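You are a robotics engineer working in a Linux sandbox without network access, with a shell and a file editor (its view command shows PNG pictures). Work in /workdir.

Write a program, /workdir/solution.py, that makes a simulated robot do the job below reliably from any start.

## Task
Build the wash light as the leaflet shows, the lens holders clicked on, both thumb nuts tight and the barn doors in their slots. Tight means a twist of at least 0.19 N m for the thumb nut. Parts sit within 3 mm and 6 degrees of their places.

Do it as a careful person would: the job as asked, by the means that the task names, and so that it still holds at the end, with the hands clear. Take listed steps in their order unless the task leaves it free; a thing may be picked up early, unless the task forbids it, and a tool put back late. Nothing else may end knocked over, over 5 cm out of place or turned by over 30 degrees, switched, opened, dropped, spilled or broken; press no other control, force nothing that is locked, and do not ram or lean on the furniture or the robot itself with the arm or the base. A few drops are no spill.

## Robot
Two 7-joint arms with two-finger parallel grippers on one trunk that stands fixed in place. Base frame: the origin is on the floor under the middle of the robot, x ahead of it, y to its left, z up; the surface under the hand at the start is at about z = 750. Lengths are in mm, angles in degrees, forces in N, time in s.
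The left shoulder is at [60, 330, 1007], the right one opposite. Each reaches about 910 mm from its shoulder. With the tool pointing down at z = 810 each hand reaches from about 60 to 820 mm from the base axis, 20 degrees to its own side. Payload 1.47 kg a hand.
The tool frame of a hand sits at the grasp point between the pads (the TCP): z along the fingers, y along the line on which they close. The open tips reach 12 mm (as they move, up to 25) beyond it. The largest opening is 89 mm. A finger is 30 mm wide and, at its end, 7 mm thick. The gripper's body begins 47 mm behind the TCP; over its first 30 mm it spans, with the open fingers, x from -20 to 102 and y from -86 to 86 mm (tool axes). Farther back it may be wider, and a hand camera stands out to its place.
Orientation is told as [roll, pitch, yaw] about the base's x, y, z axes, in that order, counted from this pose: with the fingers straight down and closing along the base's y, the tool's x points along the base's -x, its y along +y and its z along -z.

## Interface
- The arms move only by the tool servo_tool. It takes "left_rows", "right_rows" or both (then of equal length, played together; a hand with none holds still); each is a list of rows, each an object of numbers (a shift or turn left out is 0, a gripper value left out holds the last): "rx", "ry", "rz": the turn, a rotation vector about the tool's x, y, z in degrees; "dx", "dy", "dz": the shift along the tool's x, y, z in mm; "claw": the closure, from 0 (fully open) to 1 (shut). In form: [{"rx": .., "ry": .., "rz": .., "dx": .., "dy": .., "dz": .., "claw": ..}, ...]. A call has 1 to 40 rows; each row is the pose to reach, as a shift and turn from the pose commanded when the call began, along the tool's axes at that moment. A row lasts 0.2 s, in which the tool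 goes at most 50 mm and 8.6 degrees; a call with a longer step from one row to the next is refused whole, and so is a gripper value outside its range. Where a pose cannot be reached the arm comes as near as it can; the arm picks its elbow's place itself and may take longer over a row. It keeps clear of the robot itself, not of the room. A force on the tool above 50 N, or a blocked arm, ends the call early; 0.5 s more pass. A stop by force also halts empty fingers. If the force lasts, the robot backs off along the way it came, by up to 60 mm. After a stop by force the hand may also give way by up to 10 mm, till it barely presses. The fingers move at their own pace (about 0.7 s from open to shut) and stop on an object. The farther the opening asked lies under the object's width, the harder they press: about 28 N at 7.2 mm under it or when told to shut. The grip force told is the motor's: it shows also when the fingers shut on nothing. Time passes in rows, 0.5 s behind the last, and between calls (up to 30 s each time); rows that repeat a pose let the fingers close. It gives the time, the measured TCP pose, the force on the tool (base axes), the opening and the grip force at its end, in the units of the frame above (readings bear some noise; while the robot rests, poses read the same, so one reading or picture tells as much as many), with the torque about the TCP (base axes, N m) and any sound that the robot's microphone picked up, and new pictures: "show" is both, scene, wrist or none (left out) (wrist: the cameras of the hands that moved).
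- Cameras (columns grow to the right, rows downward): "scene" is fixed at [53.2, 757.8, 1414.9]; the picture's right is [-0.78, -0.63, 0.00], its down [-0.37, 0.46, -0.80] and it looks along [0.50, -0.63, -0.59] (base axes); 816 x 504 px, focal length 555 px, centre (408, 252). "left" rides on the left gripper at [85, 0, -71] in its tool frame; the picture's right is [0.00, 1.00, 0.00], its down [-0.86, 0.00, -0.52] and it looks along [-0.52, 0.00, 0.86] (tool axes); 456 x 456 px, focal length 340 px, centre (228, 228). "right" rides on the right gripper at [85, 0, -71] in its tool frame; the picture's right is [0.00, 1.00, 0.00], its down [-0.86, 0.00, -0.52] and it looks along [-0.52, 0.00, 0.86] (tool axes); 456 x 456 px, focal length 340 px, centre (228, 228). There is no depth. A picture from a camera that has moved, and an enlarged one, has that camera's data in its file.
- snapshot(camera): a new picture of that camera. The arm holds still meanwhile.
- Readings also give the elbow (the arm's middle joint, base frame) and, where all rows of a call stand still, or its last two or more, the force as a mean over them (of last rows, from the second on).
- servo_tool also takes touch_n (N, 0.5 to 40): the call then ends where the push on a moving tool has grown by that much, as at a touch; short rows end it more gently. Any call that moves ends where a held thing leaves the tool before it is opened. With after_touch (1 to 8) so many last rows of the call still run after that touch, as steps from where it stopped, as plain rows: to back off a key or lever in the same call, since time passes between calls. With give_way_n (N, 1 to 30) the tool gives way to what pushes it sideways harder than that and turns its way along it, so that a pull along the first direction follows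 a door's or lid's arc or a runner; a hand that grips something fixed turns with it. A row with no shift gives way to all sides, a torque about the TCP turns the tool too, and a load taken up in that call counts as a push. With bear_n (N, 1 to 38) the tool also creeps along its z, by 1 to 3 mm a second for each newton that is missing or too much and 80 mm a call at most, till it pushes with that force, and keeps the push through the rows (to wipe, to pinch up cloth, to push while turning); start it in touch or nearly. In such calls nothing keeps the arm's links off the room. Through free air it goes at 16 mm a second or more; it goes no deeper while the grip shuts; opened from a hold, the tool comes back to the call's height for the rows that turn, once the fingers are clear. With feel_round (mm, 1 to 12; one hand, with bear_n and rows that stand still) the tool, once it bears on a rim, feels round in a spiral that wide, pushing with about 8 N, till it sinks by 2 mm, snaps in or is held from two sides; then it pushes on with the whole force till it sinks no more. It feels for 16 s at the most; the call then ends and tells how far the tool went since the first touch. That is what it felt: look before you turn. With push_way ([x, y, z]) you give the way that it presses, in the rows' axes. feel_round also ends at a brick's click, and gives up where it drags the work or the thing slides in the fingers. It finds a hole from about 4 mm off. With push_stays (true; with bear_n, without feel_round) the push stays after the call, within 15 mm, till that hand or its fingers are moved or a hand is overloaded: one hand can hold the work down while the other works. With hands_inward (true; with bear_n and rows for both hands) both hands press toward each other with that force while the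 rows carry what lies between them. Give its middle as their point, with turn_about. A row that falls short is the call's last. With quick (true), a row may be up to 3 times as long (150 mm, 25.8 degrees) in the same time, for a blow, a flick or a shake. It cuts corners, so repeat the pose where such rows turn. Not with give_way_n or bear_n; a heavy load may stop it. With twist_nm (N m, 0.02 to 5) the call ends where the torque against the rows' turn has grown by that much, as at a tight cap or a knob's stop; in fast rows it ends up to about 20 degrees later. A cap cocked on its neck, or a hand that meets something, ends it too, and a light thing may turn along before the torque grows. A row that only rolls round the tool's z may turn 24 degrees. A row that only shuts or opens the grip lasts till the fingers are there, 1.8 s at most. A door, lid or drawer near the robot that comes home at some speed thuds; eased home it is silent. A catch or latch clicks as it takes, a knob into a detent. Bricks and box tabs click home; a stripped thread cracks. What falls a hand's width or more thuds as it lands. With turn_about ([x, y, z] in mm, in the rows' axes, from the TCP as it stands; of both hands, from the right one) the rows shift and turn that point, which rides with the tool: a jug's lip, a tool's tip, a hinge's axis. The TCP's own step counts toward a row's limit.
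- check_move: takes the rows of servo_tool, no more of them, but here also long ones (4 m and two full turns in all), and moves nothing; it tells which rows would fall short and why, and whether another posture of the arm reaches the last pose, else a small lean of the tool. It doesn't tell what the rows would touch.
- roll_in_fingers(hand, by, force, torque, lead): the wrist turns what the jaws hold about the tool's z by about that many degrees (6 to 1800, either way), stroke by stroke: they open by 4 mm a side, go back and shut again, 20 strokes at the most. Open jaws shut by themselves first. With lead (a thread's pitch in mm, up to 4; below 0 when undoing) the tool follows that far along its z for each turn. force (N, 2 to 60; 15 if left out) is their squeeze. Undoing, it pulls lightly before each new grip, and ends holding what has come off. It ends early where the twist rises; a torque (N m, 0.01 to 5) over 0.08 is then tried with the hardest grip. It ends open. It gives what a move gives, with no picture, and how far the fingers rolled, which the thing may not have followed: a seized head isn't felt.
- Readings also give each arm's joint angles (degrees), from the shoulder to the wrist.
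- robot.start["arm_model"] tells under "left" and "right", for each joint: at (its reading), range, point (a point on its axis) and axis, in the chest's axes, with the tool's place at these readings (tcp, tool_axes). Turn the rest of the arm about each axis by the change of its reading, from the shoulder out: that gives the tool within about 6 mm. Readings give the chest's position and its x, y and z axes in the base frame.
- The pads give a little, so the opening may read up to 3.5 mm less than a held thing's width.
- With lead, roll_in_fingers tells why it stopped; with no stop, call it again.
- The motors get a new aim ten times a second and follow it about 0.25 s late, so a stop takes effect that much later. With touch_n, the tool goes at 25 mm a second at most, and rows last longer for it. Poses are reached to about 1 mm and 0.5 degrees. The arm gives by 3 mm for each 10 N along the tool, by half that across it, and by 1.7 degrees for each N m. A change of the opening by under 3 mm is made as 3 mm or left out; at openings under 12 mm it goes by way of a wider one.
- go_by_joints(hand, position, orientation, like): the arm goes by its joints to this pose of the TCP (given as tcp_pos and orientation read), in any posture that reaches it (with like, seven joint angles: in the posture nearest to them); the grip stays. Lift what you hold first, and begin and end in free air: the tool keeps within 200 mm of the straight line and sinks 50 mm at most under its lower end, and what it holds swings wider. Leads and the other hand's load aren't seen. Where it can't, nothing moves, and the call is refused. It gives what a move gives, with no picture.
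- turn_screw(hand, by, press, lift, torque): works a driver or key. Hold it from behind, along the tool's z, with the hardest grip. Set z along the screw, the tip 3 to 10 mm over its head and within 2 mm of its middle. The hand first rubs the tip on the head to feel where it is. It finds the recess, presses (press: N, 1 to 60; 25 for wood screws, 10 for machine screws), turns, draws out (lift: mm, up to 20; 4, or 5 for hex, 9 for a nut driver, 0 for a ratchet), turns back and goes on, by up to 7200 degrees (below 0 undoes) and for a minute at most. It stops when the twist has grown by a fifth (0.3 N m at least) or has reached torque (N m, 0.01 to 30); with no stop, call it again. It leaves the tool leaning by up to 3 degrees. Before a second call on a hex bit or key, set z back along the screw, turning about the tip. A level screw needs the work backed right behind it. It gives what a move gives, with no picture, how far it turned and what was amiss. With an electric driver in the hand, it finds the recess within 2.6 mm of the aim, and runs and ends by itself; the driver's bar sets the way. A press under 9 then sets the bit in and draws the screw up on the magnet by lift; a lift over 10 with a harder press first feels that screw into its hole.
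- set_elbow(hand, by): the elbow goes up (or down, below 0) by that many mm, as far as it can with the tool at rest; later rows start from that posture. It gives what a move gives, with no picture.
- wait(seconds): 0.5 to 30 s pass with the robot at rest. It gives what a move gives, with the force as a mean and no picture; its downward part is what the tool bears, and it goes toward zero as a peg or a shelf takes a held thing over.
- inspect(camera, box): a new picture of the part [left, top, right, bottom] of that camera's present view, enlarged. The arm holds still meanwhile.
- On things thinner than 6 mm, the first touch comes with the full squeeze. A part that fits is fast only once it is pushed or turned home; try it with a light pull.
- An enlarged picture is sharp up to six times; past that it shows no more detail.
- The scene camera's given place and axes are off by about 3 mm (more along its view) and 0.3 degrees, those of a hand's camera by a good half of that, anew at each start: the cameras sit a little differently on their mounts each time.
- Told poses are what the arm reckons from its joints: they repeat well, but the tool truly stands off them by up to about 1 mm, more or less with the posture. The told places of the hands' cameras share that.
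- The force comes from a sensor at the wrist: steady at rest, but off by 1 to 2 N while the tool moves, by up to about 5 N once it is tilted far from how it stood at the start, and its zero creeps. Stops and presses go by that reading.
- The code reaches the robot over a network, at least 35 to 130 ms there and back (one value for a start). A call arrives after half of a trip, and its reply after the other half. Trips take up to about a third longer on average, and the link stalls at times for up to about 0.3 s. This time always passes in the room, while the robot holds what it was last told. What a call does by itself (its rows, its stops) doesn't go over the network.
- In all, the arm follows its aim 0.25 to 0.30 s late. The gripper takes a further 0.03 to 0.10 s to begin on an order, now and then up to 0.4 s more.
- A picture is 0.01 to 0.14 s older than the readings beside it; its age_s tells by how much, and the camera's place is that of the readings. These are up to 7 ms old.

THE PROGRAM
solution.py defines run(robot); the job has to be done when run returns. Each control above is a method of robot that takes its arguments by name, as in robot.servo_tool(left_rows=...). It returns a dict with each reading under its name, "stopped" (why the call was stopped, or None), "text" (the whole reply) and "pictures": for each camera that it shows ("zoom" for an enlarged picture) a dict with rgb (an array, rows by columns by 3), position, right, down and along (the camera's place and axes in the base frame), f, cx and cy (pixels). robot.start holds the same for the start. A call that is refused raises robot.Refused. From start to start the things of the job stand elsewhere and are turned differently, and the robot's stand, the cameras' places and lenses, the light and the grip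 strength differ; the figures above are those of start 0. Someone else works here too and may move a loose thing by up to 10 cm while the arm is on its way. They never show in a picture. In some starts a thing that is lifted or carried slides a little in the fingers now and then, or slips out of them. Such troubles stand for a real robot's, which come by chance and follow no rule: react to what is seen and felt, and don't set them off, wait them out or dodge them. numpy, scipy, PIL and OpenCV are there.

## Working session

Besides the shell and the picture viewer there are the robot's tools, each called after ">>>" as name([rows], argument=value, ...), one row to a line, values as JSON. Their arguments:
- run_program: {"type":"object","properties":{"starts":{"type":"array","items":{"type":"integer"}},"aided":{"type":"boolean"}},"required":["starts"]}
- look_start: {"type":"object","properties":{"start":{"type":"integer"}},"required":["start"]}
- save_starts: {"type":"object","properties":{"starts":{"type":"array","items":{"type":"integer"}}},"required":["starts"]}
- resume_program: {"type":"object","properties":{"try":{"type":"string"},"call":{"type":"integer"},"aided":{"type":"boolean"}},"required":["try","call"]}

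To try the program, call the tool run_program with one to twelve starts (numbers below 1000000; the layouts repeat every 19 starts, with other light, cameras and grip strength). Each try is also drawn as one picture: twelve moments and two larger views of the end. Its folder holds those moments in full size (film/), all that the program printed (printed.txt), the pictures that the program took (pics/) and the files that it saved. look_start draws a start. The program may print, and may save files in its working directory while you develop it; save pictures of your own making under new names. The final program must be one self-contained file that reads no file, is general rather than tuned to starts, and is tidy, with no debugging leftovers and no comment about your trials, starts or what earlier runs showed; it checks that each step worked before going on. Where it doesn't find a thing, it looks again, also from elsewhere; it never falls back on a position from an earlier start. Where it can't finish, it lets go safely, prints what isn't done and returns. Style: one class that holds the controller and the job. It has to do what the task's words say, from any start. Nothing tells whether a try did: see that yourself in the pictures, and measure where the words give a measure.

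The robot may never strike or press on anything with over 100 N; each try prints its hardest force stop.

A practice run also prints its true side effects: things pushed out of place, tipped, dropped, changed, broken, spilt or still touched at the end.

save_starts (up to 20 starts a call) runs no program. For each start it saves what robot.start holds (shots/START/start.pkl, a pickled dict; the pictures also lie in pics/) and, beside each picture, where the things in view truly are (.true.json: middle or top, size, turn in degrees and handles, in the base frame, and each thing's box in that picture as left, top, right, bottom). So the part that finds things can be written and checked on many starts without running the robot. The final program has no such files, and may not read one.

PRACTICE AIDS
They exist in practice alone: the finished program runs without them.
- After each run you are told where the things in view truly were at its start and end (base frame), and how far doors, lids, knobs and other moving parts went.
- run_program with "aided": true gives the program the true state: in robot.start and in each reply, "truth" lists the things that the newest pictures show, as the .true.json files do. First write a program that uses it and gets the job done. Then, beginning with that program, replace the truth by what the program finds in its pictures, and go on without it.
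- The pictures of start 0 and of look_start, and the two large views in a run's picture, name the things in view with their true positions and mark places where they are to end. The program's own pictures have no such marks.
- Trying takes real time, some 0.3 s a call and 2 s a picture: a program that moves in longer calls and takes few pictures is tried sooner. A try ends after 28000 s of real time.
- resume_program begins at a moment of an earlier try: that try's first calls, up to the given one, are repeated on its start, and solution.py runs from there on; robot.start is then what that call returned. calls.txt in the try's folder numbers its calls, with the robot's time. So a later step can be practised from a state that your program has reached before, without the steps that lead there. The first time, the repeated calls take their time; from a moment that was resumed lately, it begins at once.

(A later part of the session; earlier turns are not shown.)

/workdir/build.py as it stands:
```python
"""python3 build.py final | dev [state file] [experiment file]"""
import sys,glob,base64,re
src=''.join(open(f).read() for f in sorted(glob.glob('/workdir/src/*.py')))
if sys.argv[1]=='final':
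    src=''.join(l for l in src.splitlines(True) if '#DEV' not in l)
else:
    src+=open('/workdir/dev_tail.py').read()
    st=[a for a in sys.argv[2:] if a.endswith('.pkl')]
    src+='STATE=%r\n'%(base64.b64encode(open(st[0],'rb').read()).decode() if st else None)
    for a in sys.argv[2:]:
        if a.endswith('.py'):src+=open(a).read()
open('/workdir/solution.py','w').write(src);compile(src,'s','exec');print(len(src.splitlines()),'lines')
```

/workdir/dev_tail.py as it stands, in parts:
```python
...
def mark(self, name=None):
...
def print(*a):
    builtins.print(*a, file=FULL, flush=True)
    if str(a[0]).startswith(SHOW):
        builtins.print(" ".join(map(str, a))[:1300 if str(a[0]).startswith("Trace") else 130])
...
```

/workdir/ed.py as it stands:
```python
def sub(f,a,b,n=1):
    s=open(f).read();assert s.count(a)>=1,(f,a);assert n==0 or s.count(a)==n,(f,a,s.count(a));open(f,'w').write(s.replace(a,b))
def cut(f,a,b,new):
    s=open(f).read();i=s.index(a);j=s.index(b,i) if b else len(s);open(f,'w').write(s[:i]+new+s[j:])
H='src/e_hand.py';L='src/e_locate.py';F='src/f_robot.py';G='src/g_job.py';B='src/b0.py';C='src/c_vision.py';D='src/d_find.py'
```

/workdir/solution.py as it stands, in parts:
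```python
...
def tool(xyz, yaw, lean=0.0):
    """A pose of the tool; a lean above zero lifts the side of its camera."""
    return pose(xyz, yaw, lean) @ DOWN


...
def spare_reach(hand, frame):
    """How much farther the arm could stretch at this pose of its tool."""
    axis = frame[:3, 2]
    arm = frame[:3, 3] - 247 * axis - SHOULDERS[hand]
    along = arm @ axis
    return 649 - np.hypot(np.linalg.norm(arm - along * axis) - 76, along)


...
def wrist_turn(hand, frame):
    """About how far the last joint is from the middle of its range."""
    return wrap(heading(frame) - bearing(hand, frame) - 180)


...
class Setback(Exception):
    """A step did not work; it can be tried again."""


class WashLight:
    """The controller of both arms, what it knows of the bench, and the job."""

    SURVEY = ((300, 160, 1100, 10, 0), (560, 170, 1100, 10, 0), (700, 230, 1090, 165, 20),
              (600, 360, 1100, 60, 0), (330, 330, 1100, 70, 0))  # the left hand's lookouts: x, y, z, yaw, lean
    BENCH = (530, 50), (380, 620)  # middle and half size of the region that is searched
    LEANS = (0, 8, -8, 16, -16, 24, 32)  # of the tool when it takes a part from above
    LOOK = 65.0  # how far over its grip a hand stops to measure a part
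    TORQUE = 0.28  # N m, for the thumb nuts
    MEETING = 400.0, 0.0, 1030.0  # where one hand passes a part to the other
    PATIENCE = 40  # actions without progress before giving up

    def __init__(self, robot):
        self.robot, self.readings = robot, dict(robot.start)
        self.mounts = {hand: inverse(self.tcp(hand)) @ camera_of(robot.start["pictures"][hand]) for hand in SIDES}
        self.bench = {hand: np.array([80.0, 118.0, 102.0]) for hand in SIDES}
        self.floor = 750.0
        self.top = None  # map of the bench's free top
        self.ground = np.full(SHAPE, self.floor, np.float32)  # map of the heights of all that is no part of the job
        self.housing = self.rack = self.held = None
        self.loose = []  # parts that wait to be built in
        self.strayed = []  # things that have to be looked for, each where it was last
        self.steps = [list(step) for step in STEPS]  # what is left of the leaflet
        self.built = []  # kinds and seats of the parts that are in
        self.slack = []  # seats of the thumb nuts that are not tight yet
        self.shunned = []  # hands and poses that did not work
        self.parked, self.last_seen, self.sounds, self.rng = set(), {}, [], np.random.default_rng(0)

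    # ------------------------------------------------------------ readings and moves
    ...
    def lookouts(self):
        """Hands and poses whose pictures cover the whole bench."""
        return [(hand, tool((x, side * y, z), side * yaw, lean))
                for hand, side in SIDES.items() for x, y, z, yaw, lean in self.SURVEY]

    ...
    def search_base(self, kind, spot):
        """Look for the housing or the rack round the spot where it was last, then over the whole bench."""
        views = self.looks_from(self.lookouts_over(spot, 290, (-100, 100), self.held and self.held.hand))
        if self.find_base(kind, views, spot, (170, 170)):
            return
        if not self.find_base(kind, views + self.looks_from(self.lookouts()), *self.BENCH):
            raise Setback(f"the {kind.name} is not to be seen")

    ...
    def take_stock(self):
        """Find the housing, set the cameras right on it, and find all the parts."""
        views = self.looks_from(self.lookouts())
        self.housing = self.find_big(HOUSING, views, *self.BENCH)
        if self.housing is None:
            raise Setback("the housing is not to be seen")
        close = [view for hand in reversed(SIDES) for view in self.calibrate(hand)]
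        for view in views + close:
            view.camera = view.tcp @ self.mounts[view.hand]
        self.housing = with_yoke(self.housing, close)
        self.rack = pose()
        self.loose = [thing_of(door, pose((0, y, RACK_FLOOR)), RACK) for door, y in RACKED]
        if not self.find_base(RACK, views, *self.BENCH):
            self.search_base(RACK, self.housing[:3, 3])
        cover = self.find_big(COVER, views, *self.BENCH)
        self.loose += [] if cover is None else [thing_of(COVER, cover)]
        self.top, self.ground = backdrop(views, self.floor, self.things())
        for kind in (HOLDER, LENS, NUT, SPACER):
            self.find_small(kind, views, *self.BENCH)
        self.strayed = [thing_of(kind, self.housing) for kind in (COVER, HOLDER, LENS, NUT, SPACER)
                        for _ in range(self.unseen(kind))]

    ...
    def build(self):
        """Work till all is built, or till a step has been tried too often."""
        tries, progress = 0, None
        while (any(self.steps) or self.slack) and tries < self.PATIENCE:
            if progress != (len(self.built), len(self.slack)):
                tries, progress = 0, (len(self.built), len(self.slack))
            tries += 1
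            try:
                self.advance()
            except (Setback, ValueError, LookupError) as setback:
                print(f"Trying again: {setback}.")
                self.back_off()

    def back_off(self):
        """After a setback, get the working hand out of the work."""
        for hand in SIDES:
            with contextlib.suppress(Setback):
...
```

View /workdir/pics/a.png

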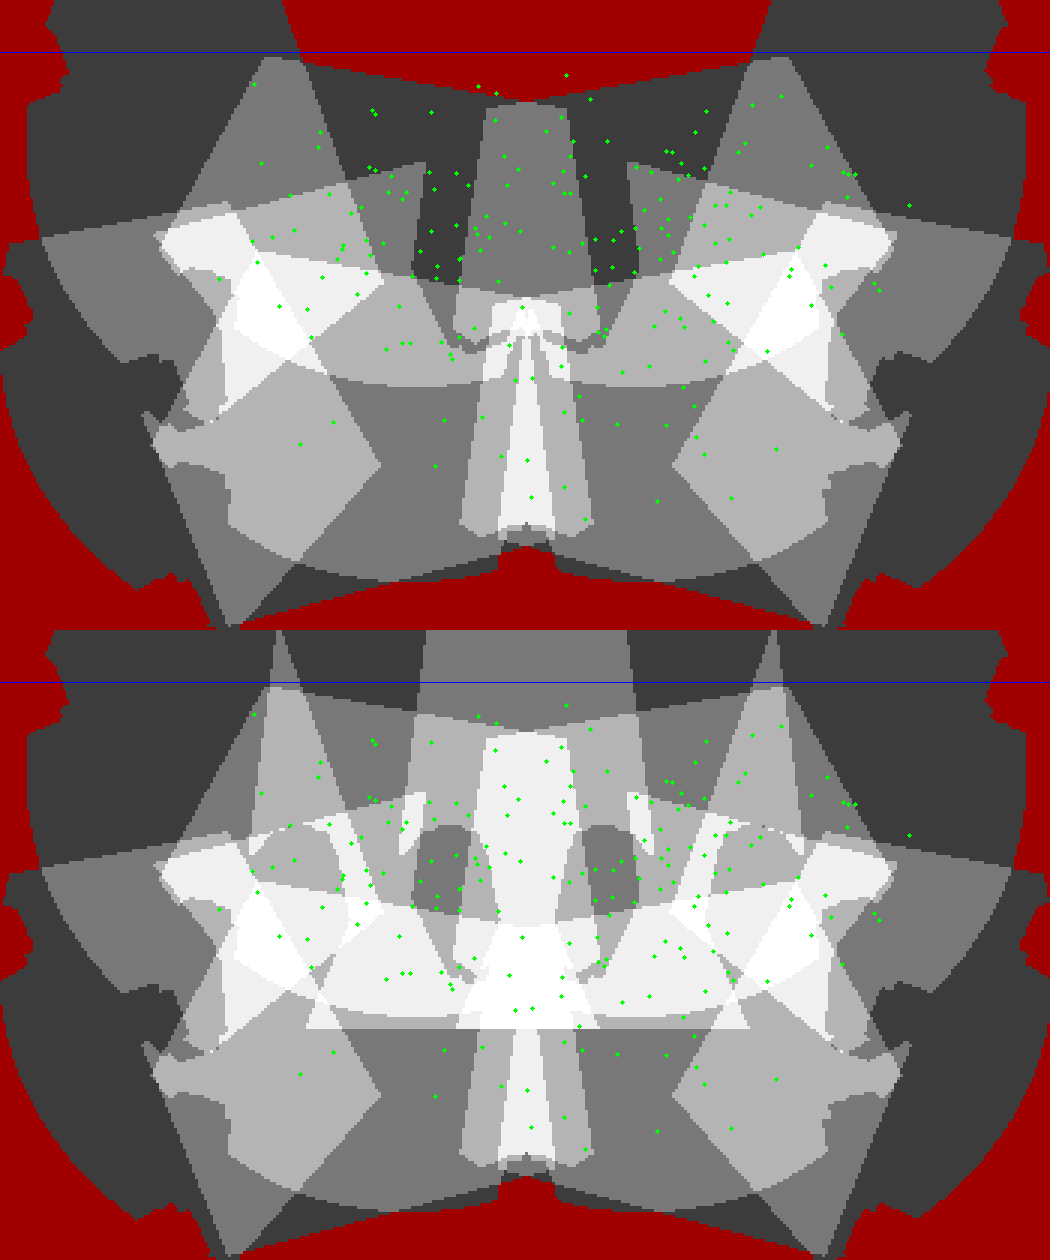

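```bash
cd /workdir && cat > p1.py <<'EOF'
from ed import *
sub(F,'''    SURVEY = ((300, 160, 1100, 10, 0), (560, 170, 1100, 10, 0), (700, 230, 1090, 165, 20),
              (600, 360, 1100, 60, 0), (330, 330, 1100, 70, 0))  # the left hand's lookouts: x, y, z, yaw, lean
''','''    SURVEY = ((310, 100, 1100, 0, 20), (300, 160, 1100, 10, 0), (560, 170, 1100, 10, 0), (700, 230, 1090, 165, 20),
              (600, 360, 1100, 60, 0), (330, 330, 1100, 70, 0))  # the left hand's lookouts: x, y, z, yaw, lean
''')
sub(F,'''    """A step did not work; it can be tried again."""

''','''    """A step did not work; it can be tried again."""


class Missing(Setback):
    """A thing was not found anywhere on the bench."""

''')
sub(F,'''    PATIENCE = 40  # actions without progress before giving up
''','''    PATIENCE = 40  # actions without progress before giving up
    SEARCHES = 6  # searches of the whole bench in vain before giving up
''')
sub(F,'''        self.shunned = []  # hands and poses that did not work
''','''        self.shunned = []  # hands and poses that did not work
        self.offset = np.zeros(3)  # of the lookouts, for the next survey
''')
sub(F,'''        """Hands and poses whose pictures cover the whole bench."""
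        return [(hand, tool((x, side * y, z), side * yaw, lean))
''','''        """Hands and poses whose pictures cover the whole bench, each time from a little elsewhere."""
        offset, self.offset = self.offset, np.r_[self.rng.uniform(-30, 30, 2), 0]
        return [(hand, tool(offset + (x, side * y, z), side * yaw, lean))
''')
s=open(F).read()
print(s.count('is not to be seen'))
s=s.replace('raise Setback(f"the {kind.name} is not to be seen")','raise Missing(f"the {kind.name} is not to be seen")').replace('raise Setback("the housing is not to be seen")','raise Missing("the housing is not to be seen")')
open(F,'w').write(s)
sub(G,'''        tries, progress = 0, None
        while (any(self.steps) or self.slack) and tries < self.PATIENCE:
            if progress != (len(self.built), len(self.slack)):
                tries, progress = 0, (len(self.built), len(self.slack))
                self.mark()  #DEV
            tries += 1
''','''        tries = misses = 0
        while (any(self.steps) or self.slack) and tries < self.PATIENCE and misses < self.SEARCHES:
            tries or self.mark()  #DEV
            tries, progress = tries + 1, (len(self.built), len(self.slack))
''')
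sub(G,'''                print(f"Trying again: {setback}.")
                self.back_off()
''','''                print(f"Trying again: {setback}.")
                misses += isinstance(setback, Missing)
                self.back_off()
            if progress != (len(self.built), len(self.slack)):
                tries = misses = 0
''')
EOF
python3 p1.py && python3 build.py final && diff final_v035.py solution.py; awk 'length>120' solution.py | wc -l; grep -n "not to be seen" solution.py; python3 -c "import ast;ast.parse(open('solution.py').read())"; python3 - <<'EOF'
import sys;sys.path.insert(0,'/workdir')
from off import *
for dx in(-30,30):
  for dy in(-30,30):
    print([(round(spare_reach('left',t)),round(wrist_turn('left',t))) for t in [tool(np.r_[dx,dy,0]+(x,y,z),a,l) for x,y,z,a,l in WashLight.SURVEY]])
EOF
```

```text
3
1970 lines
913a914,917
> class Missing(Setback):
>     """A thing was not found anywhere on the bench."""
> 
> 
917c921
<     SURVEY = ((300, 160, 1100, 10, 0), (560, 170, 1100, 10, 0), (700, 230, 1090, 165, 20),
---
>     SURVEY = ((310, 100, 1100, 0, 20), (300, 160, 1100, 10, 0), (560, 170, 1100, 10, 0), (700, 230, 1090, 165, 20),
924a929
>     SEARCHES = 6  # searches of the whole bench in vain before giving up
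939a945
>         self.offset = np.zeros(3)  # of the lookouts, for the next survey
1120,1121c1126,1128
<         """Hands and poses whose pictures cover the whole bench."""
<         return [(hand, tool((x, side * y, z), side * yaw, lean))
---
>         """Hands and poses whose pictures cover the whole bench, each time from a little elsewhere."""
>         offset, self.offset = self.offset, np.r_[self.rng.uniform(-30, 30, 2), 0]
>         return [(hand, tool(offset + (x, side * y, z), side * yaw, lean))
1195c1202
<             raise Setback(f"the {kind.name} is not to be seen")
---
>             raise Missing(f"the {kind.name} is not to be seen")
1223c1230
<         raise Setback(f"the {kind.name} is not to be seen")
---
>         raise Missing(f"the {kind.name} is not to be seen")
1230c1237
<             raise Setback("the housing is not to be seen")
---
>             raise Missing("the housing is not to be seen")
1922,1926c1929,1931
<         tries, progress = 0, None
<         while (any(self.steps) or self.slack) and tries < self.PATIENCE:
<             if progress != (len(self.built), len(self.slack)):
<                 tries, progress = 0, (len(self.built), len(self.slack))
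<             tries += 1
---
>         tries = misses = 0
>         while (any(self.steps) or self.slack) and tries < self.PATIENCE and misses < self.SEARCHES:
>             tries, progress = tries + 1, (len(self.built), len(self.slack))
1930a1936
>                 misses += isinstance(setback, Missing)
1931a1938,1939
>             if progress != (len(self.built), len(self.slack)):
>                 tries = misses = 0
0
1202:            raise Missing(f"the {kind.name} is not to be seen")
1230:        raise Missing(f"the {kind.name} is not to be seen")
1237:            raise Missing("the housing is not to be seen")
1540:        """How far a part stands off its seat (x, y, z), or None if it is not to be seen near it."""
[(176, -130), (247, -126), (100, -148), (99, -3), (98, -120), (271, -103)]
[(198, -138), (266, -136), (115, -155), (106, -8), (95, -127), (271, -117)]
[(140, -137), (221, -133), (55, -150), (48, -4), (49, -120), (241, -104)]
[(161, -144), (240, -143), (69, -156), (55, -9), (47, -126), (241, -116)]
```

>>> run_program(starts=[132])

```text
start 132: the program ran to its end; ended at 1138 s after 352 calls; force stops 0; side effects: none; picture: runs/036_start132/film.png
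truly, at the start (base frame, mm): wash light housing middle [465.0, -92.0, 800.0], turned -11.0 degrees; frosted lens middle [365.0, 38.0, 758.0], turned 8.0 degrees; frosted lens middle [232.0, -361.0, 758.0], turned 150.0 degrees; frosted lens middle [427.0, -308.0, 758.0], turned 91.0 degrees; frosted lens middle [295.0, 28.0, 758.0], turned 140.0 degrees; front cover middle [523.0, 350.0, 774.0], turned -165.0 degrees; cover spacer middle [538.0, 59.0, 765.0], turned -15.0 degrees; cover spacer middle [338.0, 208.0, 765.0], turned -101.0 degrees; long barn door middle [615.0, -304.0, 800.0], turned -95.0 degrees; long barn door middle [576.0, -301.0, 800.0], turned -95.0 degrees; short barn door middle [534.0, -297.0, 800.0], turned -95.0 degrees; short barn door middle [495.0, -293.0, 800.0], turned -95.0 degrees; lens holder middle [221.0, 55.0, 760.0], turned 118.0 degrees; lens holder middle [412.0, 191.0, 760.0], turned 120.0 degrees; lens holder middle [555.0, 172.0, 760.0], turned 70.0 degrees; lens holder middle [617.0, 130.0, 760.0], turned 7.0 degrees
truly, at the end (base frame, mm): wash light housing middle [464.0, -90.0, 800.0], turned -10.0 degrees; frosted lens middle [486.0, -134.0, 827.0], turned 133.0 degrees; frosted lens middle [438.0, -67.0, 827.0], turned 123.0 degrees; frosted lens middle [496.0, -78.0, 827.0], turned 156.0 degrees; frosted lens middle [429.0, -124.0, 827.0], turned 174.0 degrees; front cover middle [462.0, -101.0, 829.0], turned 169.0 degrees; long barn door middle [473.0, -44.0, 875.0], turned -11.0 degrees; long barn door middle [452.0, -158.0, 875.0], turned 169.0 degrees; short barn door middle [547.0, -117.0, 875.0], turned 79.0 degrees; short barn door middle [378.0, -85.0, 875.0], turned 79.0 degrees; thumb nut middle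 [403.0, -91.0, 849.0], turned -96.0 degrees; thumb nut middle [521.0, -111.0, 849.0], turned -74.0 degrees; door holder middle [554.0, -299.0, 763.0], turned -95.0 degrees
The wash light is built.
```

View /workdir/runs/036_start132/film.png

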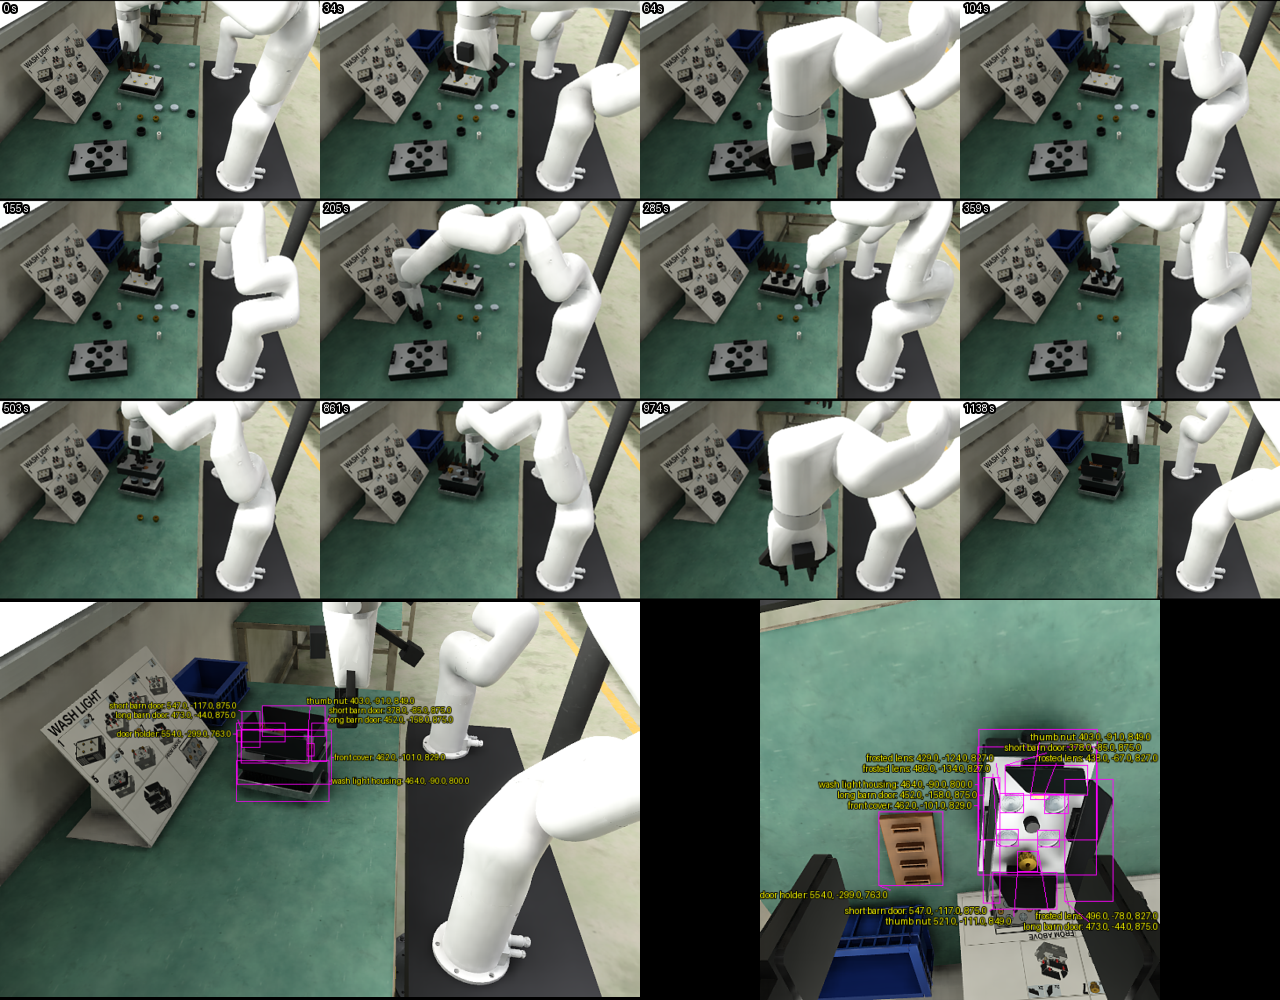

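```bash
cd /workdir && cp solution.py final_v036.py && cp -r src src_v036 && cat runs/036_start132/printed.txt; uptime; nproc; ps aux --sort=-%cpu | head -5 | cut -c1-160
```

```text
The wash light is built.
 18:21:11 up 19:50,  0 users,  load average: 0.00, 0.00, 0.00
2
USER       PID %CPU %MEM    VSZ   RSS TTY      STAT START   TIME COMMAND
root         1  0.3  0.3  68948 16132 ?        S<Ll Dec24   3:56 /process_api --firecracker-init --addr 0.0.0.0:2024 --max-ws-buffer-size 32768 --block-local-co
root      7567  0.3  0.0      0     0 ?        I    08:10   1:52 [kdamond.0]
root        51  0.0  0.0      0     0 ?        S    Dec24   0:17 [kswapd0]
```

>>> run_program(starts=[137,138,139,140,141,142,143,144,145,146,147,148])

```text
start 137: the program ran to its end; ended at 1091 s after 352 calls; force stops 0; side effects: none; picture: runs/037_start137/film.png
truly, at the start (base frame, mm): wash light housing middle [493.0, 179.0, 800.0], turned 26.0 degrees; frosted lens middle [420.0, -91.0, 758.0], turned -97.0 degrees; frosted lens middle [355.0, -178.0, 758.0], turned -174.0 degrees; frosted lens middle [297.0, -273.0, 758.0], turned -154.0 degrees; frosted lens middle [418.0, -26.0, 758.0], turned 92.0 degrees; front cover middle [604.0, 430.0, 774.0], turned 35.0 degrees; cover spacer middle [367.0, -76.0, 765.0], turned -94.0 degrees; cover spacer middle [350.0, 425.0, 765.0], turned -69.0 degrees; long barn door middle [613.0, -192.0, 800.0], turned -86.0 degrees; long barn door middle [573.0, -195.0, 800.0], turned -86.0 degrees; short barn door middle [532.0, -198.0, 800.0], turned -86.0 degrees; short barn door middle [492.0, -200.0, 800.0], turned -86.0 degrees; lens holder middle [276.0, 48.0, 760.0], turned 9.0 degrees; lens holder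 middle [394.0, 512.0, 760.0], turned 163.0 degrees; lens holder middle [296.0, 227.0, 760.0], turned 15.0 degrees; lens holder middle [311.0, 294.0, 760.0], turned -130.0 degrees
truly, at the end (base frame, mm): wash light housing middle [493.0, 179.0, 800.0], turned 26.0 degrees; frosted lens middle [511.0, 208.0, 827.0], turned 4.0 degrees; frosted lens middle [485.0, 131.0, 827.0], turned -27.0 degrees; frosted lens middle [537.0, 156.0, 827.0], turned 142.0 degrees; frosted lens middle [459.0, 183.0, 827.0], turned 58.0 degrees; front cover middle [499.0, 170.0, 829.0], turned 26.0 degrees; long barn door middle [524.0, 117.0, 875.0], turned -154.0 degrees; long barn door middle [473.0, 222.0, 875.0], turned -154.0 degrees; short barn door middle [421.0, 133.0, 875.0], turned 116.0 degrees; short barn door middle [577.0, 207.0, 875.0], turned -64.0 degrees; thumb nut middle [552.0, 196.0, 849.0], turned 52.0 degrees; door holder middle [552.0, -196.0, 763.0], turned -86.0 degrees
The wash light is built.

start 138: the program ran to its end; ended at 1126 s after 353 calls; force stops 0; side effects: none; picture: runs/037_start138/film.png
truly, at the start (base frame, mm): wash light housing middle [673.0, -137.0, 800.0], turned -15.0 degrees; frosted lens middle [570.0, -285.0, 758.0], turned 35.0 degrees; frosted lens middle [447.0, -242.0, 758.0], turned 32.0 degrees; frosted lens middle [530.0, 96.0, 758.0], turned 158.0 degrees; frosted lens middle [493.0, -407.0, 758.0], turned 93.0 degrees; front cover middle [734.0, 256.0, 774.0], turned -88.0 degrees; cover spacer middle [483.0, 146.0, 765.0], turned -129.0 degrees; cover spacer middle [530.0, -4.0, 765.0], turned -138.0 degrees; long barn door middle [787.0, -371.0, 800.0], turned -117.0 degrees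; long barn door middle [752.0, -353.0, 800.0], turned -117.0 degrees; short barn door middle [715.0, -334.0, 800.0], turned -117.0 degrees; short barn door middle [679.0, -316.0, 800.0], turned -117.0 degrees; lens holder middle [544.0, 207.0, 760.0], turned -59.0 degrees; lens holder middle [475.0, -117.0, 760.0], turned 52.0 degrees; lens holder middle [770.0, 53.0, 760.0], turned 155.0 degrees; lens holder middle [624.0, 10.0, 760.0], turned -37.0 degrees
truly, at the end (base frame, mm): wash light housing middle [673.0, -138.0, 800.0], turned -15.0 degrees; frosted lens middle [691.0, -184.0, 827.0], turned -144.0 degrees; frosted lens middle [706.0, -128.0, 827.0], turned -132.0 degrees; frosted lens middle [635.0, -169.0, 827.0], turned -112.0 degrees; frosted lens middle [649.0, -113.0, 827.0], turned -177.0 degrees; front cover middle [671.0, -148.0, 829.0], turned 165.0 degrees; long barn door middle [655.0, -204.0, 875.0], turned 165.0 degrees; long barn door middle [686.0, -92.0, 875.0], turned 165.0 degrees; short barn door middle [588.0, -125.0, 875.0], turned 75.0 degrees; short barn door middle [754.0, -170.0, 875.0], turned -105.0 degrees; thumb nut middle [728.0, -164.0, 849.0], turned -33.0 degrees; thumb nut middle [612.0, -133.0, 849.0], turned 131.0 degrees
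The wash light is built.

start 139: the program ran to its end; ended at 1051 s after 350 calls; force stops 0; side effects: none; picture: runs/037_start139/film.png
truly, at the start (base frame, mm): wash light housing middle [638.0, 39.0, 800.0], turned 60.0 degrees; frosted lens middle [456.0, 58.0, 758.0], turned -66.0 degrees; frosted lens middle [437.0, -47.0, 758.0], turned -169.0 degrees; frosted lens middle [525.0, 270.0, 758.0], turned -135.0 degrees; frosted lens middle [386.0, -163.0, 758.0], turned -13.0 degrees; front cover middle [778.0, 404.0, 774.0], turned 78.0 degrees; cover spacer middle [474.0, 400.0, 765.0], turned -179.0 degrees; cover spacer middle [577.0, 271.0, 765.0], turned -84.0 degrees; long barn door middle [633.0, -196.0, 800.0], turned -62.0 degrees; long barn door middle [598.0, -215.0, 800.0], turned -62.0 degrees; short barn door middle [562.0, -234.0, 800.0], turned -62.0 degrees; short barn door middle [526.0, -253.0, 800.0], turned -62.0 degrees; lens holder middle [637.0, 210.0, 760.0], turned 56.0 degrees; lens holder middle [378.0, 53.0, 760.0], turned 111.0 degrees; lens holder middle [726.0, 239.0, 760.0], turned 60.0 degrees; lens holder middle [377.0, 274.0, 760.0], turned -38.0 degrees
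truly, at the end (base frame, mm): wash light housing middle [638.0, 39.0, 800.0], turned 60.0 degrees; frosted lens middle [637.0, 73.0, 827.0], turned -155.0 degrees; frosted lens middle [687.0, 44.0, 827.0], turned 72.0 degrees; frosted lens middle [608.0, 23.0, 827.0], turned 136.0 degrees; frosted lens middle [659.0, -6.0, 827.0], turned 138.0 degrees; front cover middle [647.0, 33.0, 829.0], turned 60.0 degrees; long barn door middle [597.0, 62.0, 875.0], turned 60.0 degrees; long barn door middle [698.0, 4.0, 875.0], turned -120.0 degrees; short barn door middle [604.0, -42.0, 875.0], turned 150.0 degrees; short barn door middle [691.0, 107.0, 875.0], turned -30.0 degrees; thumb nut middle [618.0, -19.0, 849.0], turned -89.0 degrees; thumb nut middle [677.0, 86.0, 849.0], turned -65.0 degrees; door holder middle [579.0, -225.0, 763.0], turned -62.0 degrees
The wash light is built.

start 140: the program ran to its end; ended at 1365 s after 436 calls; force stops 0; side effects: none; picture: runs/037_start140/film.png
truly, at the start (base frame, mm): wash light housing middle [575.0, 153.0, 800.0], turned -179.0 degrees; frosted lens middle [350.0, 169.0, 758.0], turned -95.0 degrees; frosted lens middle [347.0, -200.0, 758.0], turned -120.0 degrees; frosted lens middle [425.0, -66.0, 758.0], turned -36.0 degrees; frosted lens middle [466.0, -250.0, 758.0], turned -55.0 degrees; front cover middle [516.0, 490.0, 774.0], turned -114.0 degrees; cover spacer middle [352.0, 440.0, 765.0], turned -107.0 degrees; cover spacer middle [378.0, 60.0, 765.0], turned -140.0 degrees; long barn door middle [653.0, -134.0, 800.0], turned -73.0 degrees; long barn door middle [614.0, -146.0, 800.0], turned -73.0 degrees; short barn door middle [575.0, -158.0, 800.0], turned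 -73.0 degrees; short barn door middle [537.0, -170.0, 800.0], turned -73.0 degrees; lens holder middle [340.0, 382.0, 760.0], turned 33.0 degrees; lens holder middle [589.0, 323.0, 760.0], turned -90.0 degrees; lens holder middle [394.0, 254.0, 760.0], turned 159.0 degrees; lens holder middle [424.0, 182.0, 760.0], turned -60.0 degrees
truly, at the end (base frame, mm): wash light housing middle [574.0, 154.0, 800.0], turned -179.0 degrees; frosted lens middle [546.0, 136.0, 827.0], turned 61.0 degrees; frosted lens middle [604.0, 137.0, 827.0], turned 106.0 degrees; front cover middle [575.0, 165.0, 829.0], turned -180.0 degrees; long barn door middle [575.0, 107.0, 875.0], turned -180.0 degrees; long barn door middle [575.0, 223.0, 875.0], turned 0.0 degrees; short barn door middle [488.0, 165.0, 875.0], turned 90.0 degrees; short barn door middle [661.0, 165.0, 875.0], turned -90.0 degrees; thumb nut middle [514.0, 164.0, 849.0], turned 8.0 degrees; thumb nut middle [634.0, 166.0, 849.0], turned 97.0 degrees
Trying again: it slipped out of the fingers.
Trying again: it is not where it was.
Trying again: it slipped out of the fingers.
Trying again: it slipped out of the fingers.
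The wash light is built.

start 141: the program ran to its end; ended at 1220 s after 378 calls; force stops 0; side effects: none; picture: runs/037_start141/film.png
truly, at the start (base frame, mm): wash light housing middle [565.0, -62.0, 800.0], turned 90.0 degrees; frosted lens middle [442.0, -364.0, 758.0], turned -148.0 degrees; frosted lens middle [460.0, -206.0, 758.0], turned -101.0 degrees; frosted lens middle [309.0, 110.0, 758.0], turned -156.0 degrees; frosted lens middle [372.0, -121.0, 758.0], turned 176.0 degrees; front cover middle [592.0, 280.0, 774.0], turned 104.0 degrees; cover spacer middle [328.0, -28.0, 765.0], turned -44.0 degrees; cover spacer middle [409.0, -52.0, 765.0], turned -5.0 degrees; long barn door middle [639.0, -291.0, 800.0], turned -89.0 degrees; long barn door middle [599.0, -291.0, 800.0], turned -89.0 degrees; short barn door middle [557.0, -292.0, 800.0], turned -89.0 degrees; short barn door middle [517.0, -293.0, 800.0], turned -89.0 degrees; lens holder middle [269.0, 242.0, 760.0], turned -45.0 degrees; lens holder middle [439.0, 273.0, 760.0], turned -90.0 degrees; lens holder middle [563.0, 98.0, 760.0], turned -70.0 degrees; lens holder middle [425.0, 147.0, 760.0], turned 28.0 degrees
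truly, at the end (base frame, mm): wash light housing middle [565.0, -62.0, 800.0], turned 90.0 degrees; frosted lens middle [547.0, -91.0, 827.0], turned 63.0 degrees; frosted lens middle [605.0, -91.0, 827.0], turned -161.0 degrees; frosted lens middle [547.0, -33.0, 827.0], turned 85.0 degrees; frosted lens middle [604.0, -33.0, 827.0], turned -48.0 degrees; front cover middle [576.0, -61.0, 829.0], turned 90.0 degrees; long barn door middle [518.0, -61.0, 875.0], turned -90.0 degrees; long barn door middle [634.0, -62.0, 875.0], turned 90.0 degrees; short barn door middle [577.0, 26.0, 875.0], turned 180.0 degrees; short barn door middle [576.0, -147.0, 875.0], turned 180.0 degrees; thumb nut middle [576.0, -122.0, 849.0], turned 170.0 degrees
Trying again: it is not where it was.
The wash light is built.

start 142: the program ran to its end; ended at 1141 s after 373 calls; force stops 0; side effects: none; picture: runs/037_start142/film.png
truly, at the start (base frame, mm): wash light housing middle [504.0, 18.0, 800.0], turned -86.0 degrees; frosted lens middle [627.0, -13.0, 758.0], turned -157.0 degrees; frosted lens middle [379.0, -261.0, 758.0], turned -79.0 degrees; frosted lens middle [436.0, -337.0, 758.0], turned -134.0 degrees; frosted lens middle [529.0, -167.0, 758.0], turned 67.0 degrees; front cover middle [622.0, 318.0, 774.0], turned -69.0 degrees; cover spacer middle [513.0, -224.0, 765.0], turned -146.0 degrees; cover spacer middle [386.0, 181.0, 765.0], turned -116.0 degrees; long barn door middle [697.0, -317.0, 800.0], turned -94.0 degrees; long barn door middle [658.0, -315.0, 800.0], turned -94.0 degrees; short barn door middle [616.0, -312.0, 800.0], turned -94.0 degrees; short barn door middle [576.0, -309.0, 800.0], turned -94.0 degrees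; lens holder middle [345.0, 239.0, 760.0], turned -172.0 degrees; lens holder middle [457.0, 198.0, 760.0], turned 139.0 degrees; lens holder middle [649.0, 72.0, 760.0], turned -165.0 degrees; lens holder middle [348.0, 51.0, 760.0], turned -81.0 degrees
truly, at the end (base frame, mm): wash light housing middle [504.0, 18.0, 800.0], turned -86.0 degrees; frosted lens middle [524.0, -10.0, 827.0], turned 56.0 degrees; frosted lens middle [466.0, -13.0, 827.0], turned -44.0 degrees; frosted lens middle [520.0, 49.0, 827.0], turned 65.0 degrees; frosted lens middle [462.0, 44.0, 827.0], turned 115.0 degrees; front cover middle [493.0, 17.0, 829.0], turned -87.0 degrees; long barn door middle [551.0, 20.0, 875.0], turned -87.0 degrees; long barn door middle [435.0, 14.0, 875.0], turned 93.0 degrees; short barn door middle [499.0, -69.0, 875.0], turned 3.0 degrees; short barn door middle [488.0, 103.0, 875.0], turned -177.0 degrees; thumb nut middle [497.0, -42.0, 849.0], turned -115.0 degrees; thumb nut middle [489.0, 78.0, 849.0], turned -74.0 degrees
Trying again: it does not go in.
The wash light is built.

start 143: the program ran to its end; ended at 1083 s after 352 calls; force stops 0; side effects: none; picture: runs/037_start143/film.png
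truly, at the start (base frame, mm): wash light housing middle [462.0, 6.0, 800.0], turned -89.0 degrees; frosted lens middle [317.0, -275.0, 758.0], turned -108.0 degrees; frosted lens middle [578.0, -162.0, 758.0], turned 7.0 degrees; frosted lens middle [444.0, -189.0, 758.0], turned -57.0 degrees; frosted lens middle [377.0, -182.0, 758.0], turned 173.0 degrees; front cover middle [580.0, 277.0, 774.0], turned 74.0 degrees; cover spacer middle [580.0, -21.0, 765.0], turned -66.0 degrees; cover spacer middle [407.0, 302.0, 765.0], turned -149.0 degrees; long barn door middle [644.0, -287.0, 800.0], turned -98.0 degrees; long barn door middle [604.0, -282.0, 800.0], turned -98.0 degrees; short barn door middle [563.0, -276.0, 800.0], turned -98.0 degrees; short barn door middle [524.0, -270.0, 800.0], turned -98.0 degrees; lens holder middle [451.0, 152.0, 760.0], turned 119.0 degrees; lens holder middle [280.0, -39.0, 760.0], turned -22.0 degrees; lens holder middle [608.0, 48.0, 760.0], turned -47.0 degrees; lens holder middle [359.0, 205.0, 760.0], turned -168.0 degrees
truly, at the end (base frame, mm): wash light housing middle [462.0, 6.0, 800.0], turned -89.0 degrees; frosted lens middle [481.0, -23.0, 827.0], turned 57.0 degrees; frosted lens middle [480.0, 35.0, 827.0], turned 83.0 degrees; frosted lens middle [423.0, -23.0, 827.0], turned -57.0 degrees; frosted lens middle [422.0, 34.0, 827.0], turned 174.0 degrees; front cover middle [451.0, 6.0, 829.0], turned 90.0 degrees; long barn door middle [510.0, 6.0, 875.0], turned -89.0 degrees; long barn door middle [394.0, 6.0, 875.0], turned -89.0 degrees; short barn door middle [452.0, -80.0, 875.0], turned 0.0 degrees; short barn door middle [451.0, 92.0, 875.0], turned 180.0 degrees; thumb nut middle [450.0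, 66.0, 849.0], turned 120.0 degrees; thumb nut middle [452.0, -54.0, 849.0], turned -149.0 degrees
The wash light is built.

start 144: the program ran to its end; ended at 1089 s after 353 calls; force stops 0; side effects: none; picture: runs/037_start144/film.png
truly, at the start (base frame, mm): wash light housing middle [632.0, -5.0, 800.0], turned -178.0 degrees; frosted lens middle [470.0, -357.0, 758.0], turned 148.0 degrees; frosted lens middle [578.0, -153.0, 758.0], turned 113.0 degrees; frosted lens middle [380.0, -313.0, 758.0], turned 69.0 degrees; frosted lens middle [440.0, -212.0, 758.0], turned 91.0 degrees; front cover middle [735.0, 399.0, 774.0], turned -17.0 degrees; cover spacer middle [444.0, 77.0, 765.0], turned 64.0 degrees; cover spacer middle [556.0, 213.0, 765.0], turned 158.0 degrees; long barn door middle [687.0, -237.0, 800.0], turned -86.0 degrees; long barn door middle [647.0, -241.0, 800.0], turned -86.0 degrees; short barn door middle [606.0, -244.0, 800.0], turned -86.0 degrees; short barn door middle [566.0, -247.0, 800.0], turned -86.0 degrees; lens holder middle [459.0, 318.0, 760.0], turned 6.0 degrees; lens holder middle [401.0, 159.0, 760.0], turned 35.0 degrees; lens holder middle [503.0, 409.0, 760.0], turned 179.0 degrees; lens holder middle [500.0, 112.0, 760.0], turned 1.0 degrees
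truly, at the end (base frame, mm): wash light housing middle [607.0, 12.0, 800.0], turned -174.0 degrees; frosted lens middle [575.0, 48.0, 827.0], turned 64.0 degrees; frosted lens middle [581.0, -9.0, 827.0], turned 88.0 degrees; frosted lens middle [638.0, -3.0, 827.0], turned 75.0 degrees; frosted lens middle [633.0, 54.0, 827.0], turned 111.0 degrees; front cover middle [606.0, 23.0, 829.0], turned 5.0 degrees; long barn door middle [612.0, -35.0, 875.0], turned 6.0 degrees; long barn door middle [601.0, 81.0, 875.0], turned -175.0 degrees; short barn door middle [519.0, 15.0, 875.0], turned -85.0 degrees; short barn door middle [692.0, 31.0, 875.0], turned -85.0 degrees; thumb nut middle [666.0, 29.0, 849.0], turned -134.0 degrees; thumb nut middle [547.0, 17.0, 849.0], turned -88.0 degrees
The wash light is built.

start 145: the program ran to its end; ended at 1071 s after 354 calls; force stops 0; side effects: none; picture: runs/037_start145/film.png
truly, at the start (base frame, mm): wash light housing middle [558.0, 46.0, 800.0], turned -90.0 degrees; frosted lens middle [441.0, 118.0, 758.0], turned 106.0 degrees; frosted lens middle [367.0, -24.0, 758.0], turned -24.0 degrees; frosted lens middle [676.0, -57.0, 758.0], turned 170.0 degrees; frosted lens middle [683.0, -255.0, 758.0], turned 75.0 degrees; front cover middle [630.0, 391.0, 774.0], turned -146.0 degrees; cover spacer middle [464.0, -86.0, 765.0], turned 30.0 degrees; cover spacer middle [734.0, 3.0, 765.0], turned -81.0 degrees; long barn door middle [543.0, -231.0, 800.0], turned -111.0 degrees; long barn door middle [506.0, -217.0, 800.0], turned -111.0 degrees; short barn door middle [467.0, -202.0, 800.0], turned -111.0 degrees; short barn door middle [430.0, -188.0, 800.0], turned -111.0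 degrees; lens holder middle [444.0, 254.0, 760.0], turned -92.0 degrees; lens holder middle [680.0, 76.0, 760.0], turned 106.0 degrees; lens holder middle [703.0, 228.0, 760.0], turned -90.0 degrees; lens holder middle [450.0, 364.0, 760.0], turned 39.0 degrees
truly, at the end (base frame, mm): wash light housing middle [558.0, 46.0, 800.0], turned -91.0 degrees; frosted lens middle [575.0, 17.0, 827.0], turned 15.0 degrees; frosted lens middle [576.0, 74.0, 827.0], turned -55.0 degrees; frosted lens middle [518.0, 17.0, 827.0], turned -40.0 degrees; frosted lens middle [518.0, 75.0, 827.0], turned 14.0 degrees; front cover middle [547.0, 46.0, 829.0], turned -91.0 degrees; long barn door middle [489.0, 48.0, 875.0], turned -91.0 degrees; long barn door middle [605.0, 46.0, 875.0], turned -91.0 degrees; short barn door middle [545.0, -39.0, 875.0], turned 179.0 degrees; short barn door middle [548.0, 132.0, 875.0], turned -1.0 degrees; thumb nut middle [547.0, 106.0, 849.0], turned 105.0 degrees; thumb nut middle [546.0, -14.0, 849.0], turned 136.0 degrees; door holder middle [486.0, -209.0, 763.0], turned -111.0 degrees
The wash light is built.

start 146: the program ran to its end; ended at 1123 s after 378 calls; force stops 0; side effects: none; picture: runs/037_start146/film.png
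truly, at the start (base frame, mm): wash light housing middle [441.0, -62.0, 800.0], turned -180.0 degrees; frosted lens middle [235.0, -62.0, 758.0], turned 100.0 degrees; frosted lens middle [273.0, -200.0, 758.0], turned -149.0 degrees; frosted lens middle [338.0, -351.0, 758.0], turned 170.0 degrees; frosted lens middle [328.0, 61.0, 758.0], turned 38.0 degrees; front cover middle [500.0, 375.0, 774.0], turned -124.0 degrees; cover spacer middle [249.0, 342.0, 765.0], turned 144.0 degrees; cover spacer middle [428.0, 128.0, 765.0], turned 6.0 degrees; long barn door middle [521.0, -240.0, 800.0], turned -90.0 degrees; long barn door middle [481.0, -240.0, 800.0], turned -90.0 degrees; short barn door middle [440.0, -240.0, 800.0], turned -90.0 degrees; short barn door middle [400.0, -240.0, 800.0], turned -90.0 degrees; lens holder middle [480.0, 94.0, 760.0], turned -145.0 degrees; lens holder middle [323.0, 285.0, 760.0], turned 65.0 degrees; lens holder middle [559.0, 108.0, 760.0], turned 79.0 degrees; lens holder middle [316.0, 403.0, 760.0], turned 108.0 degrees
truly, at the end (base frame, mm): wash light housing middle [441.0, -61.0, 800.0], turned -180.0 degrees; frosted lens middle [412.0, -80.0, 827.0], turned -139.0 degrees; frosted lens middle [411.0, -22.0, 827.0], turned 107.0 degrees; frosted lens middle [470.0, -79.0, 827.0], turned 21.0 degrees; frosted lens middle [469.0, -22.0, 827.0], turned 115.0 degrees; front cover middle [441.0, -50.0, 829.0], turned 0.0 degrees; long barn door middle [441.0, -108.0, 875.0], turned -180.0 degrees; long barn door middle [440.0, 8.0, 875.0], turned -180.0 degrees; short barn door middle [355.0, -51.0, 875.0], turned 90.0 degrees; short barn door middle [527.0, -50.0, 875.0], turned 90.0 degrees; thumb nut middle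 [500.0, -50.0, 849.0], turned -112.0 degrees; thumb nut middle [380.0, -51.0, 849.0], turned -53.0 degrees; door holder middle [460.0, -240.0, 763.0], turned -90.0 degrees
Trying again: it is not where it was.
The wash light is built.

start 147: the program ran to its end; ended at 1131 s after 376 calls; force stops 0; side effects: none; picture: runs/037_start147/film.png
truly, at the start (base frame, mm): wash light housing middle [645.0, 95.0, 800.0], turned -96.0 degrees; frosted lens middle [495.0, -35.0, 758.0], turned -44.0 degrees; frosted lens middle [529.0, -327.0, 758.0], turned -92.0 degrees; frosted lens middle [783.0, 9.0, 758.0], turned -131.0 degrees; frosted lens middle [742.0, -120.0, 758.0], turned -162.0 degrees; front cover middle [658.0, 398.0, 774.0], turned 106.0 degrees; cover spacer middle [535.0, 186.0, 765.0], turned -1.0 degrees; cover spacer middle [476.0, 231.0, 765.0], turned 107.0 degrees; long barn door middle [721.0, -240.0, 800.0], turned -90.0 degrees; long barn door middle [681.0, -240.0, 800.0], turned -90.0 degrees; short barn door middle [640.0, -240.0, 800.0], turned -90.0 degrees; short barn door middle [600.0, -240.0, 800.0], turned -90.0 degrees; lens holder middle [784.0, 275.0, 760.0], turned -91.0 degrees; lens holder middle [439.0, 94.0, 760.0], turned 114.0 degrees; lens holder middle [789.0, 177.0, 760.0], turned 109.0 degrees; lens holder middle [527.0, 381.0, 760.0], turned -31.0 degrees
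truly, at the end (base frame, mm): wash light housing middle [644.0, 96.0, 800.0], turned -96.0 degrees; frosted lens middle [664.0, 122.0, 827.0], turned -80.0 degrees; frosted lens middle [658.0, 65.0, 827.0], turned 67.0 degrees; frosted lens middle [600.0, 71.0, 827.0], turned -92.0 degrees; frosted lens middle [607.0, 129.0, 827.0], turned 161.0 degrees; front cover middle [632.0, 96.0, 829.0], turned -97.0 degrees; long barn door middle [575.0, 103.0, 875.0], turned -97.0 degrees; long barn door middle [690.0, 90.0, 875.0], turned -97.0 degrees; short barn door middle [623.0, 11.0, 875.0], turned 174.0 degrees; short barn door middle [642.0, 182.0, 875.0], turned -7.0 degrees; thumb nut middle [639.0, 156.0, 849.0], turned -79.0 degrees
Trying again: it is not where it was.
The wash light is built.

start 148: the program ran to its end; ended at 1403 s after 424 calls; force stops 0; side effects: none; picture: runs/037_start148/film.png
truly, at the start (base frame, mm): wash light housing middle [653.0, 99.0, 800.0], turned 108.0 degrees; frosted lens middle [533.0, -290.0, 758.0], turned -97.0 degrees; frosted lens middle [485.0, -211.0, 758.0], turned 42.0 degrees; frosted lens middle [455.0, -139.0, 758.0], turned -103.0 degrees; frosted lens middle [713.0, -299.0, 758.0], turned -133.0 degrees; front cover middle [692.0, 490.0, 774.0], turned -96.0 degrees; cover spacer middle [570.0, -89.0, 765.0], turned 98.0 degrees; cover spacer middle [429.0, -6.0, 765.0], turned -152.0 degrees; long barn door middle [715.0, -166.0, 800.0], turned -87.0 degrees; long barn door middle [675.0, -168.0, 800.0], turned -87.0 degrees; short barn door middle [634.0, -170.0, 800.0], turned -87.0 degrees; short barn door middle [594.0, -172.0, 800.0], turned -87.0 degrees;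 lens holder middle [507.0, 473.0, 760.0], turned 95.0 degrees; lens holder middle [479.0, 355.0, 760.0], turned 85.0 degrees; lens holder middle [587.0, 278.0, 760.0], turned 62.0 degrees; lens holder middle [466.0, 180.0, 760.0], turned -40.0 degrees
truly, at the end (base frame, mm): wash light housing middle [653.0, 100.0, 800.0], turned 107.0 degrees; frosted lens middle [682.0, 139.0, 827.0], turned 150.0 degrees; frosted lens middle [700.0, 85.0, 827.0], turned -71.0 degrees; frosted lens middle [645.0, 67.0, 827.0], turned -41.0 degrees; front cover middle [663.0, 103.0, 829.0], turned -73.0 degrees; long barn door middle [608.0, 86.0, 875.0], turned 107.0 degrees; long barn door middle [719.0, 120.0, 875.0], turned -73.0 degrees; short barn door middle [689.0, 20.0, 875.0], turned -163.0 degrees; short barn door middle [639.0, 185.0, 875.0], turned 17.0 degrees; thumb nut middle [681.0, 46.0, 849.0], turned 30.0 degrees; thumb nut middle [645.0, 160.0, 849.0], turned 124.0 degrees
Trying again: it slipped out of the fingers.
The wash light is built.
```

```bash
cd /workdir && cat t46.py && python3 t46.py 037; ls runs/037_start137 runs/037_start137/film
```

```text
from off import *
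import sys
ims=[]
for d in sorted(glob.glob('runs/'+sys.argv[1]+'_*')):
    f=sorted(glob.glob(d+'/pics/*.png'))[-1]
    im=cv2.resize(np.array(Image.open(f).convert('RGB')),(380,380));cv2.putText(im,d[14:],(5,20),0,0.7,(255,0,0),2);ims.append(im)
save(ims,'b',4)
runs/037_start137:
calls.txt
film
film.png
pics
printed.txt
solution.py

runs/037_start137/film:
00_0s.png
01_40s.png
02_68s.png
03_111s.png
04_157s.png
05_227s.png
06_290s.png
07_403s.png
08_498s.png
09_799s.png
10_959s.png
11_1091s.png
```

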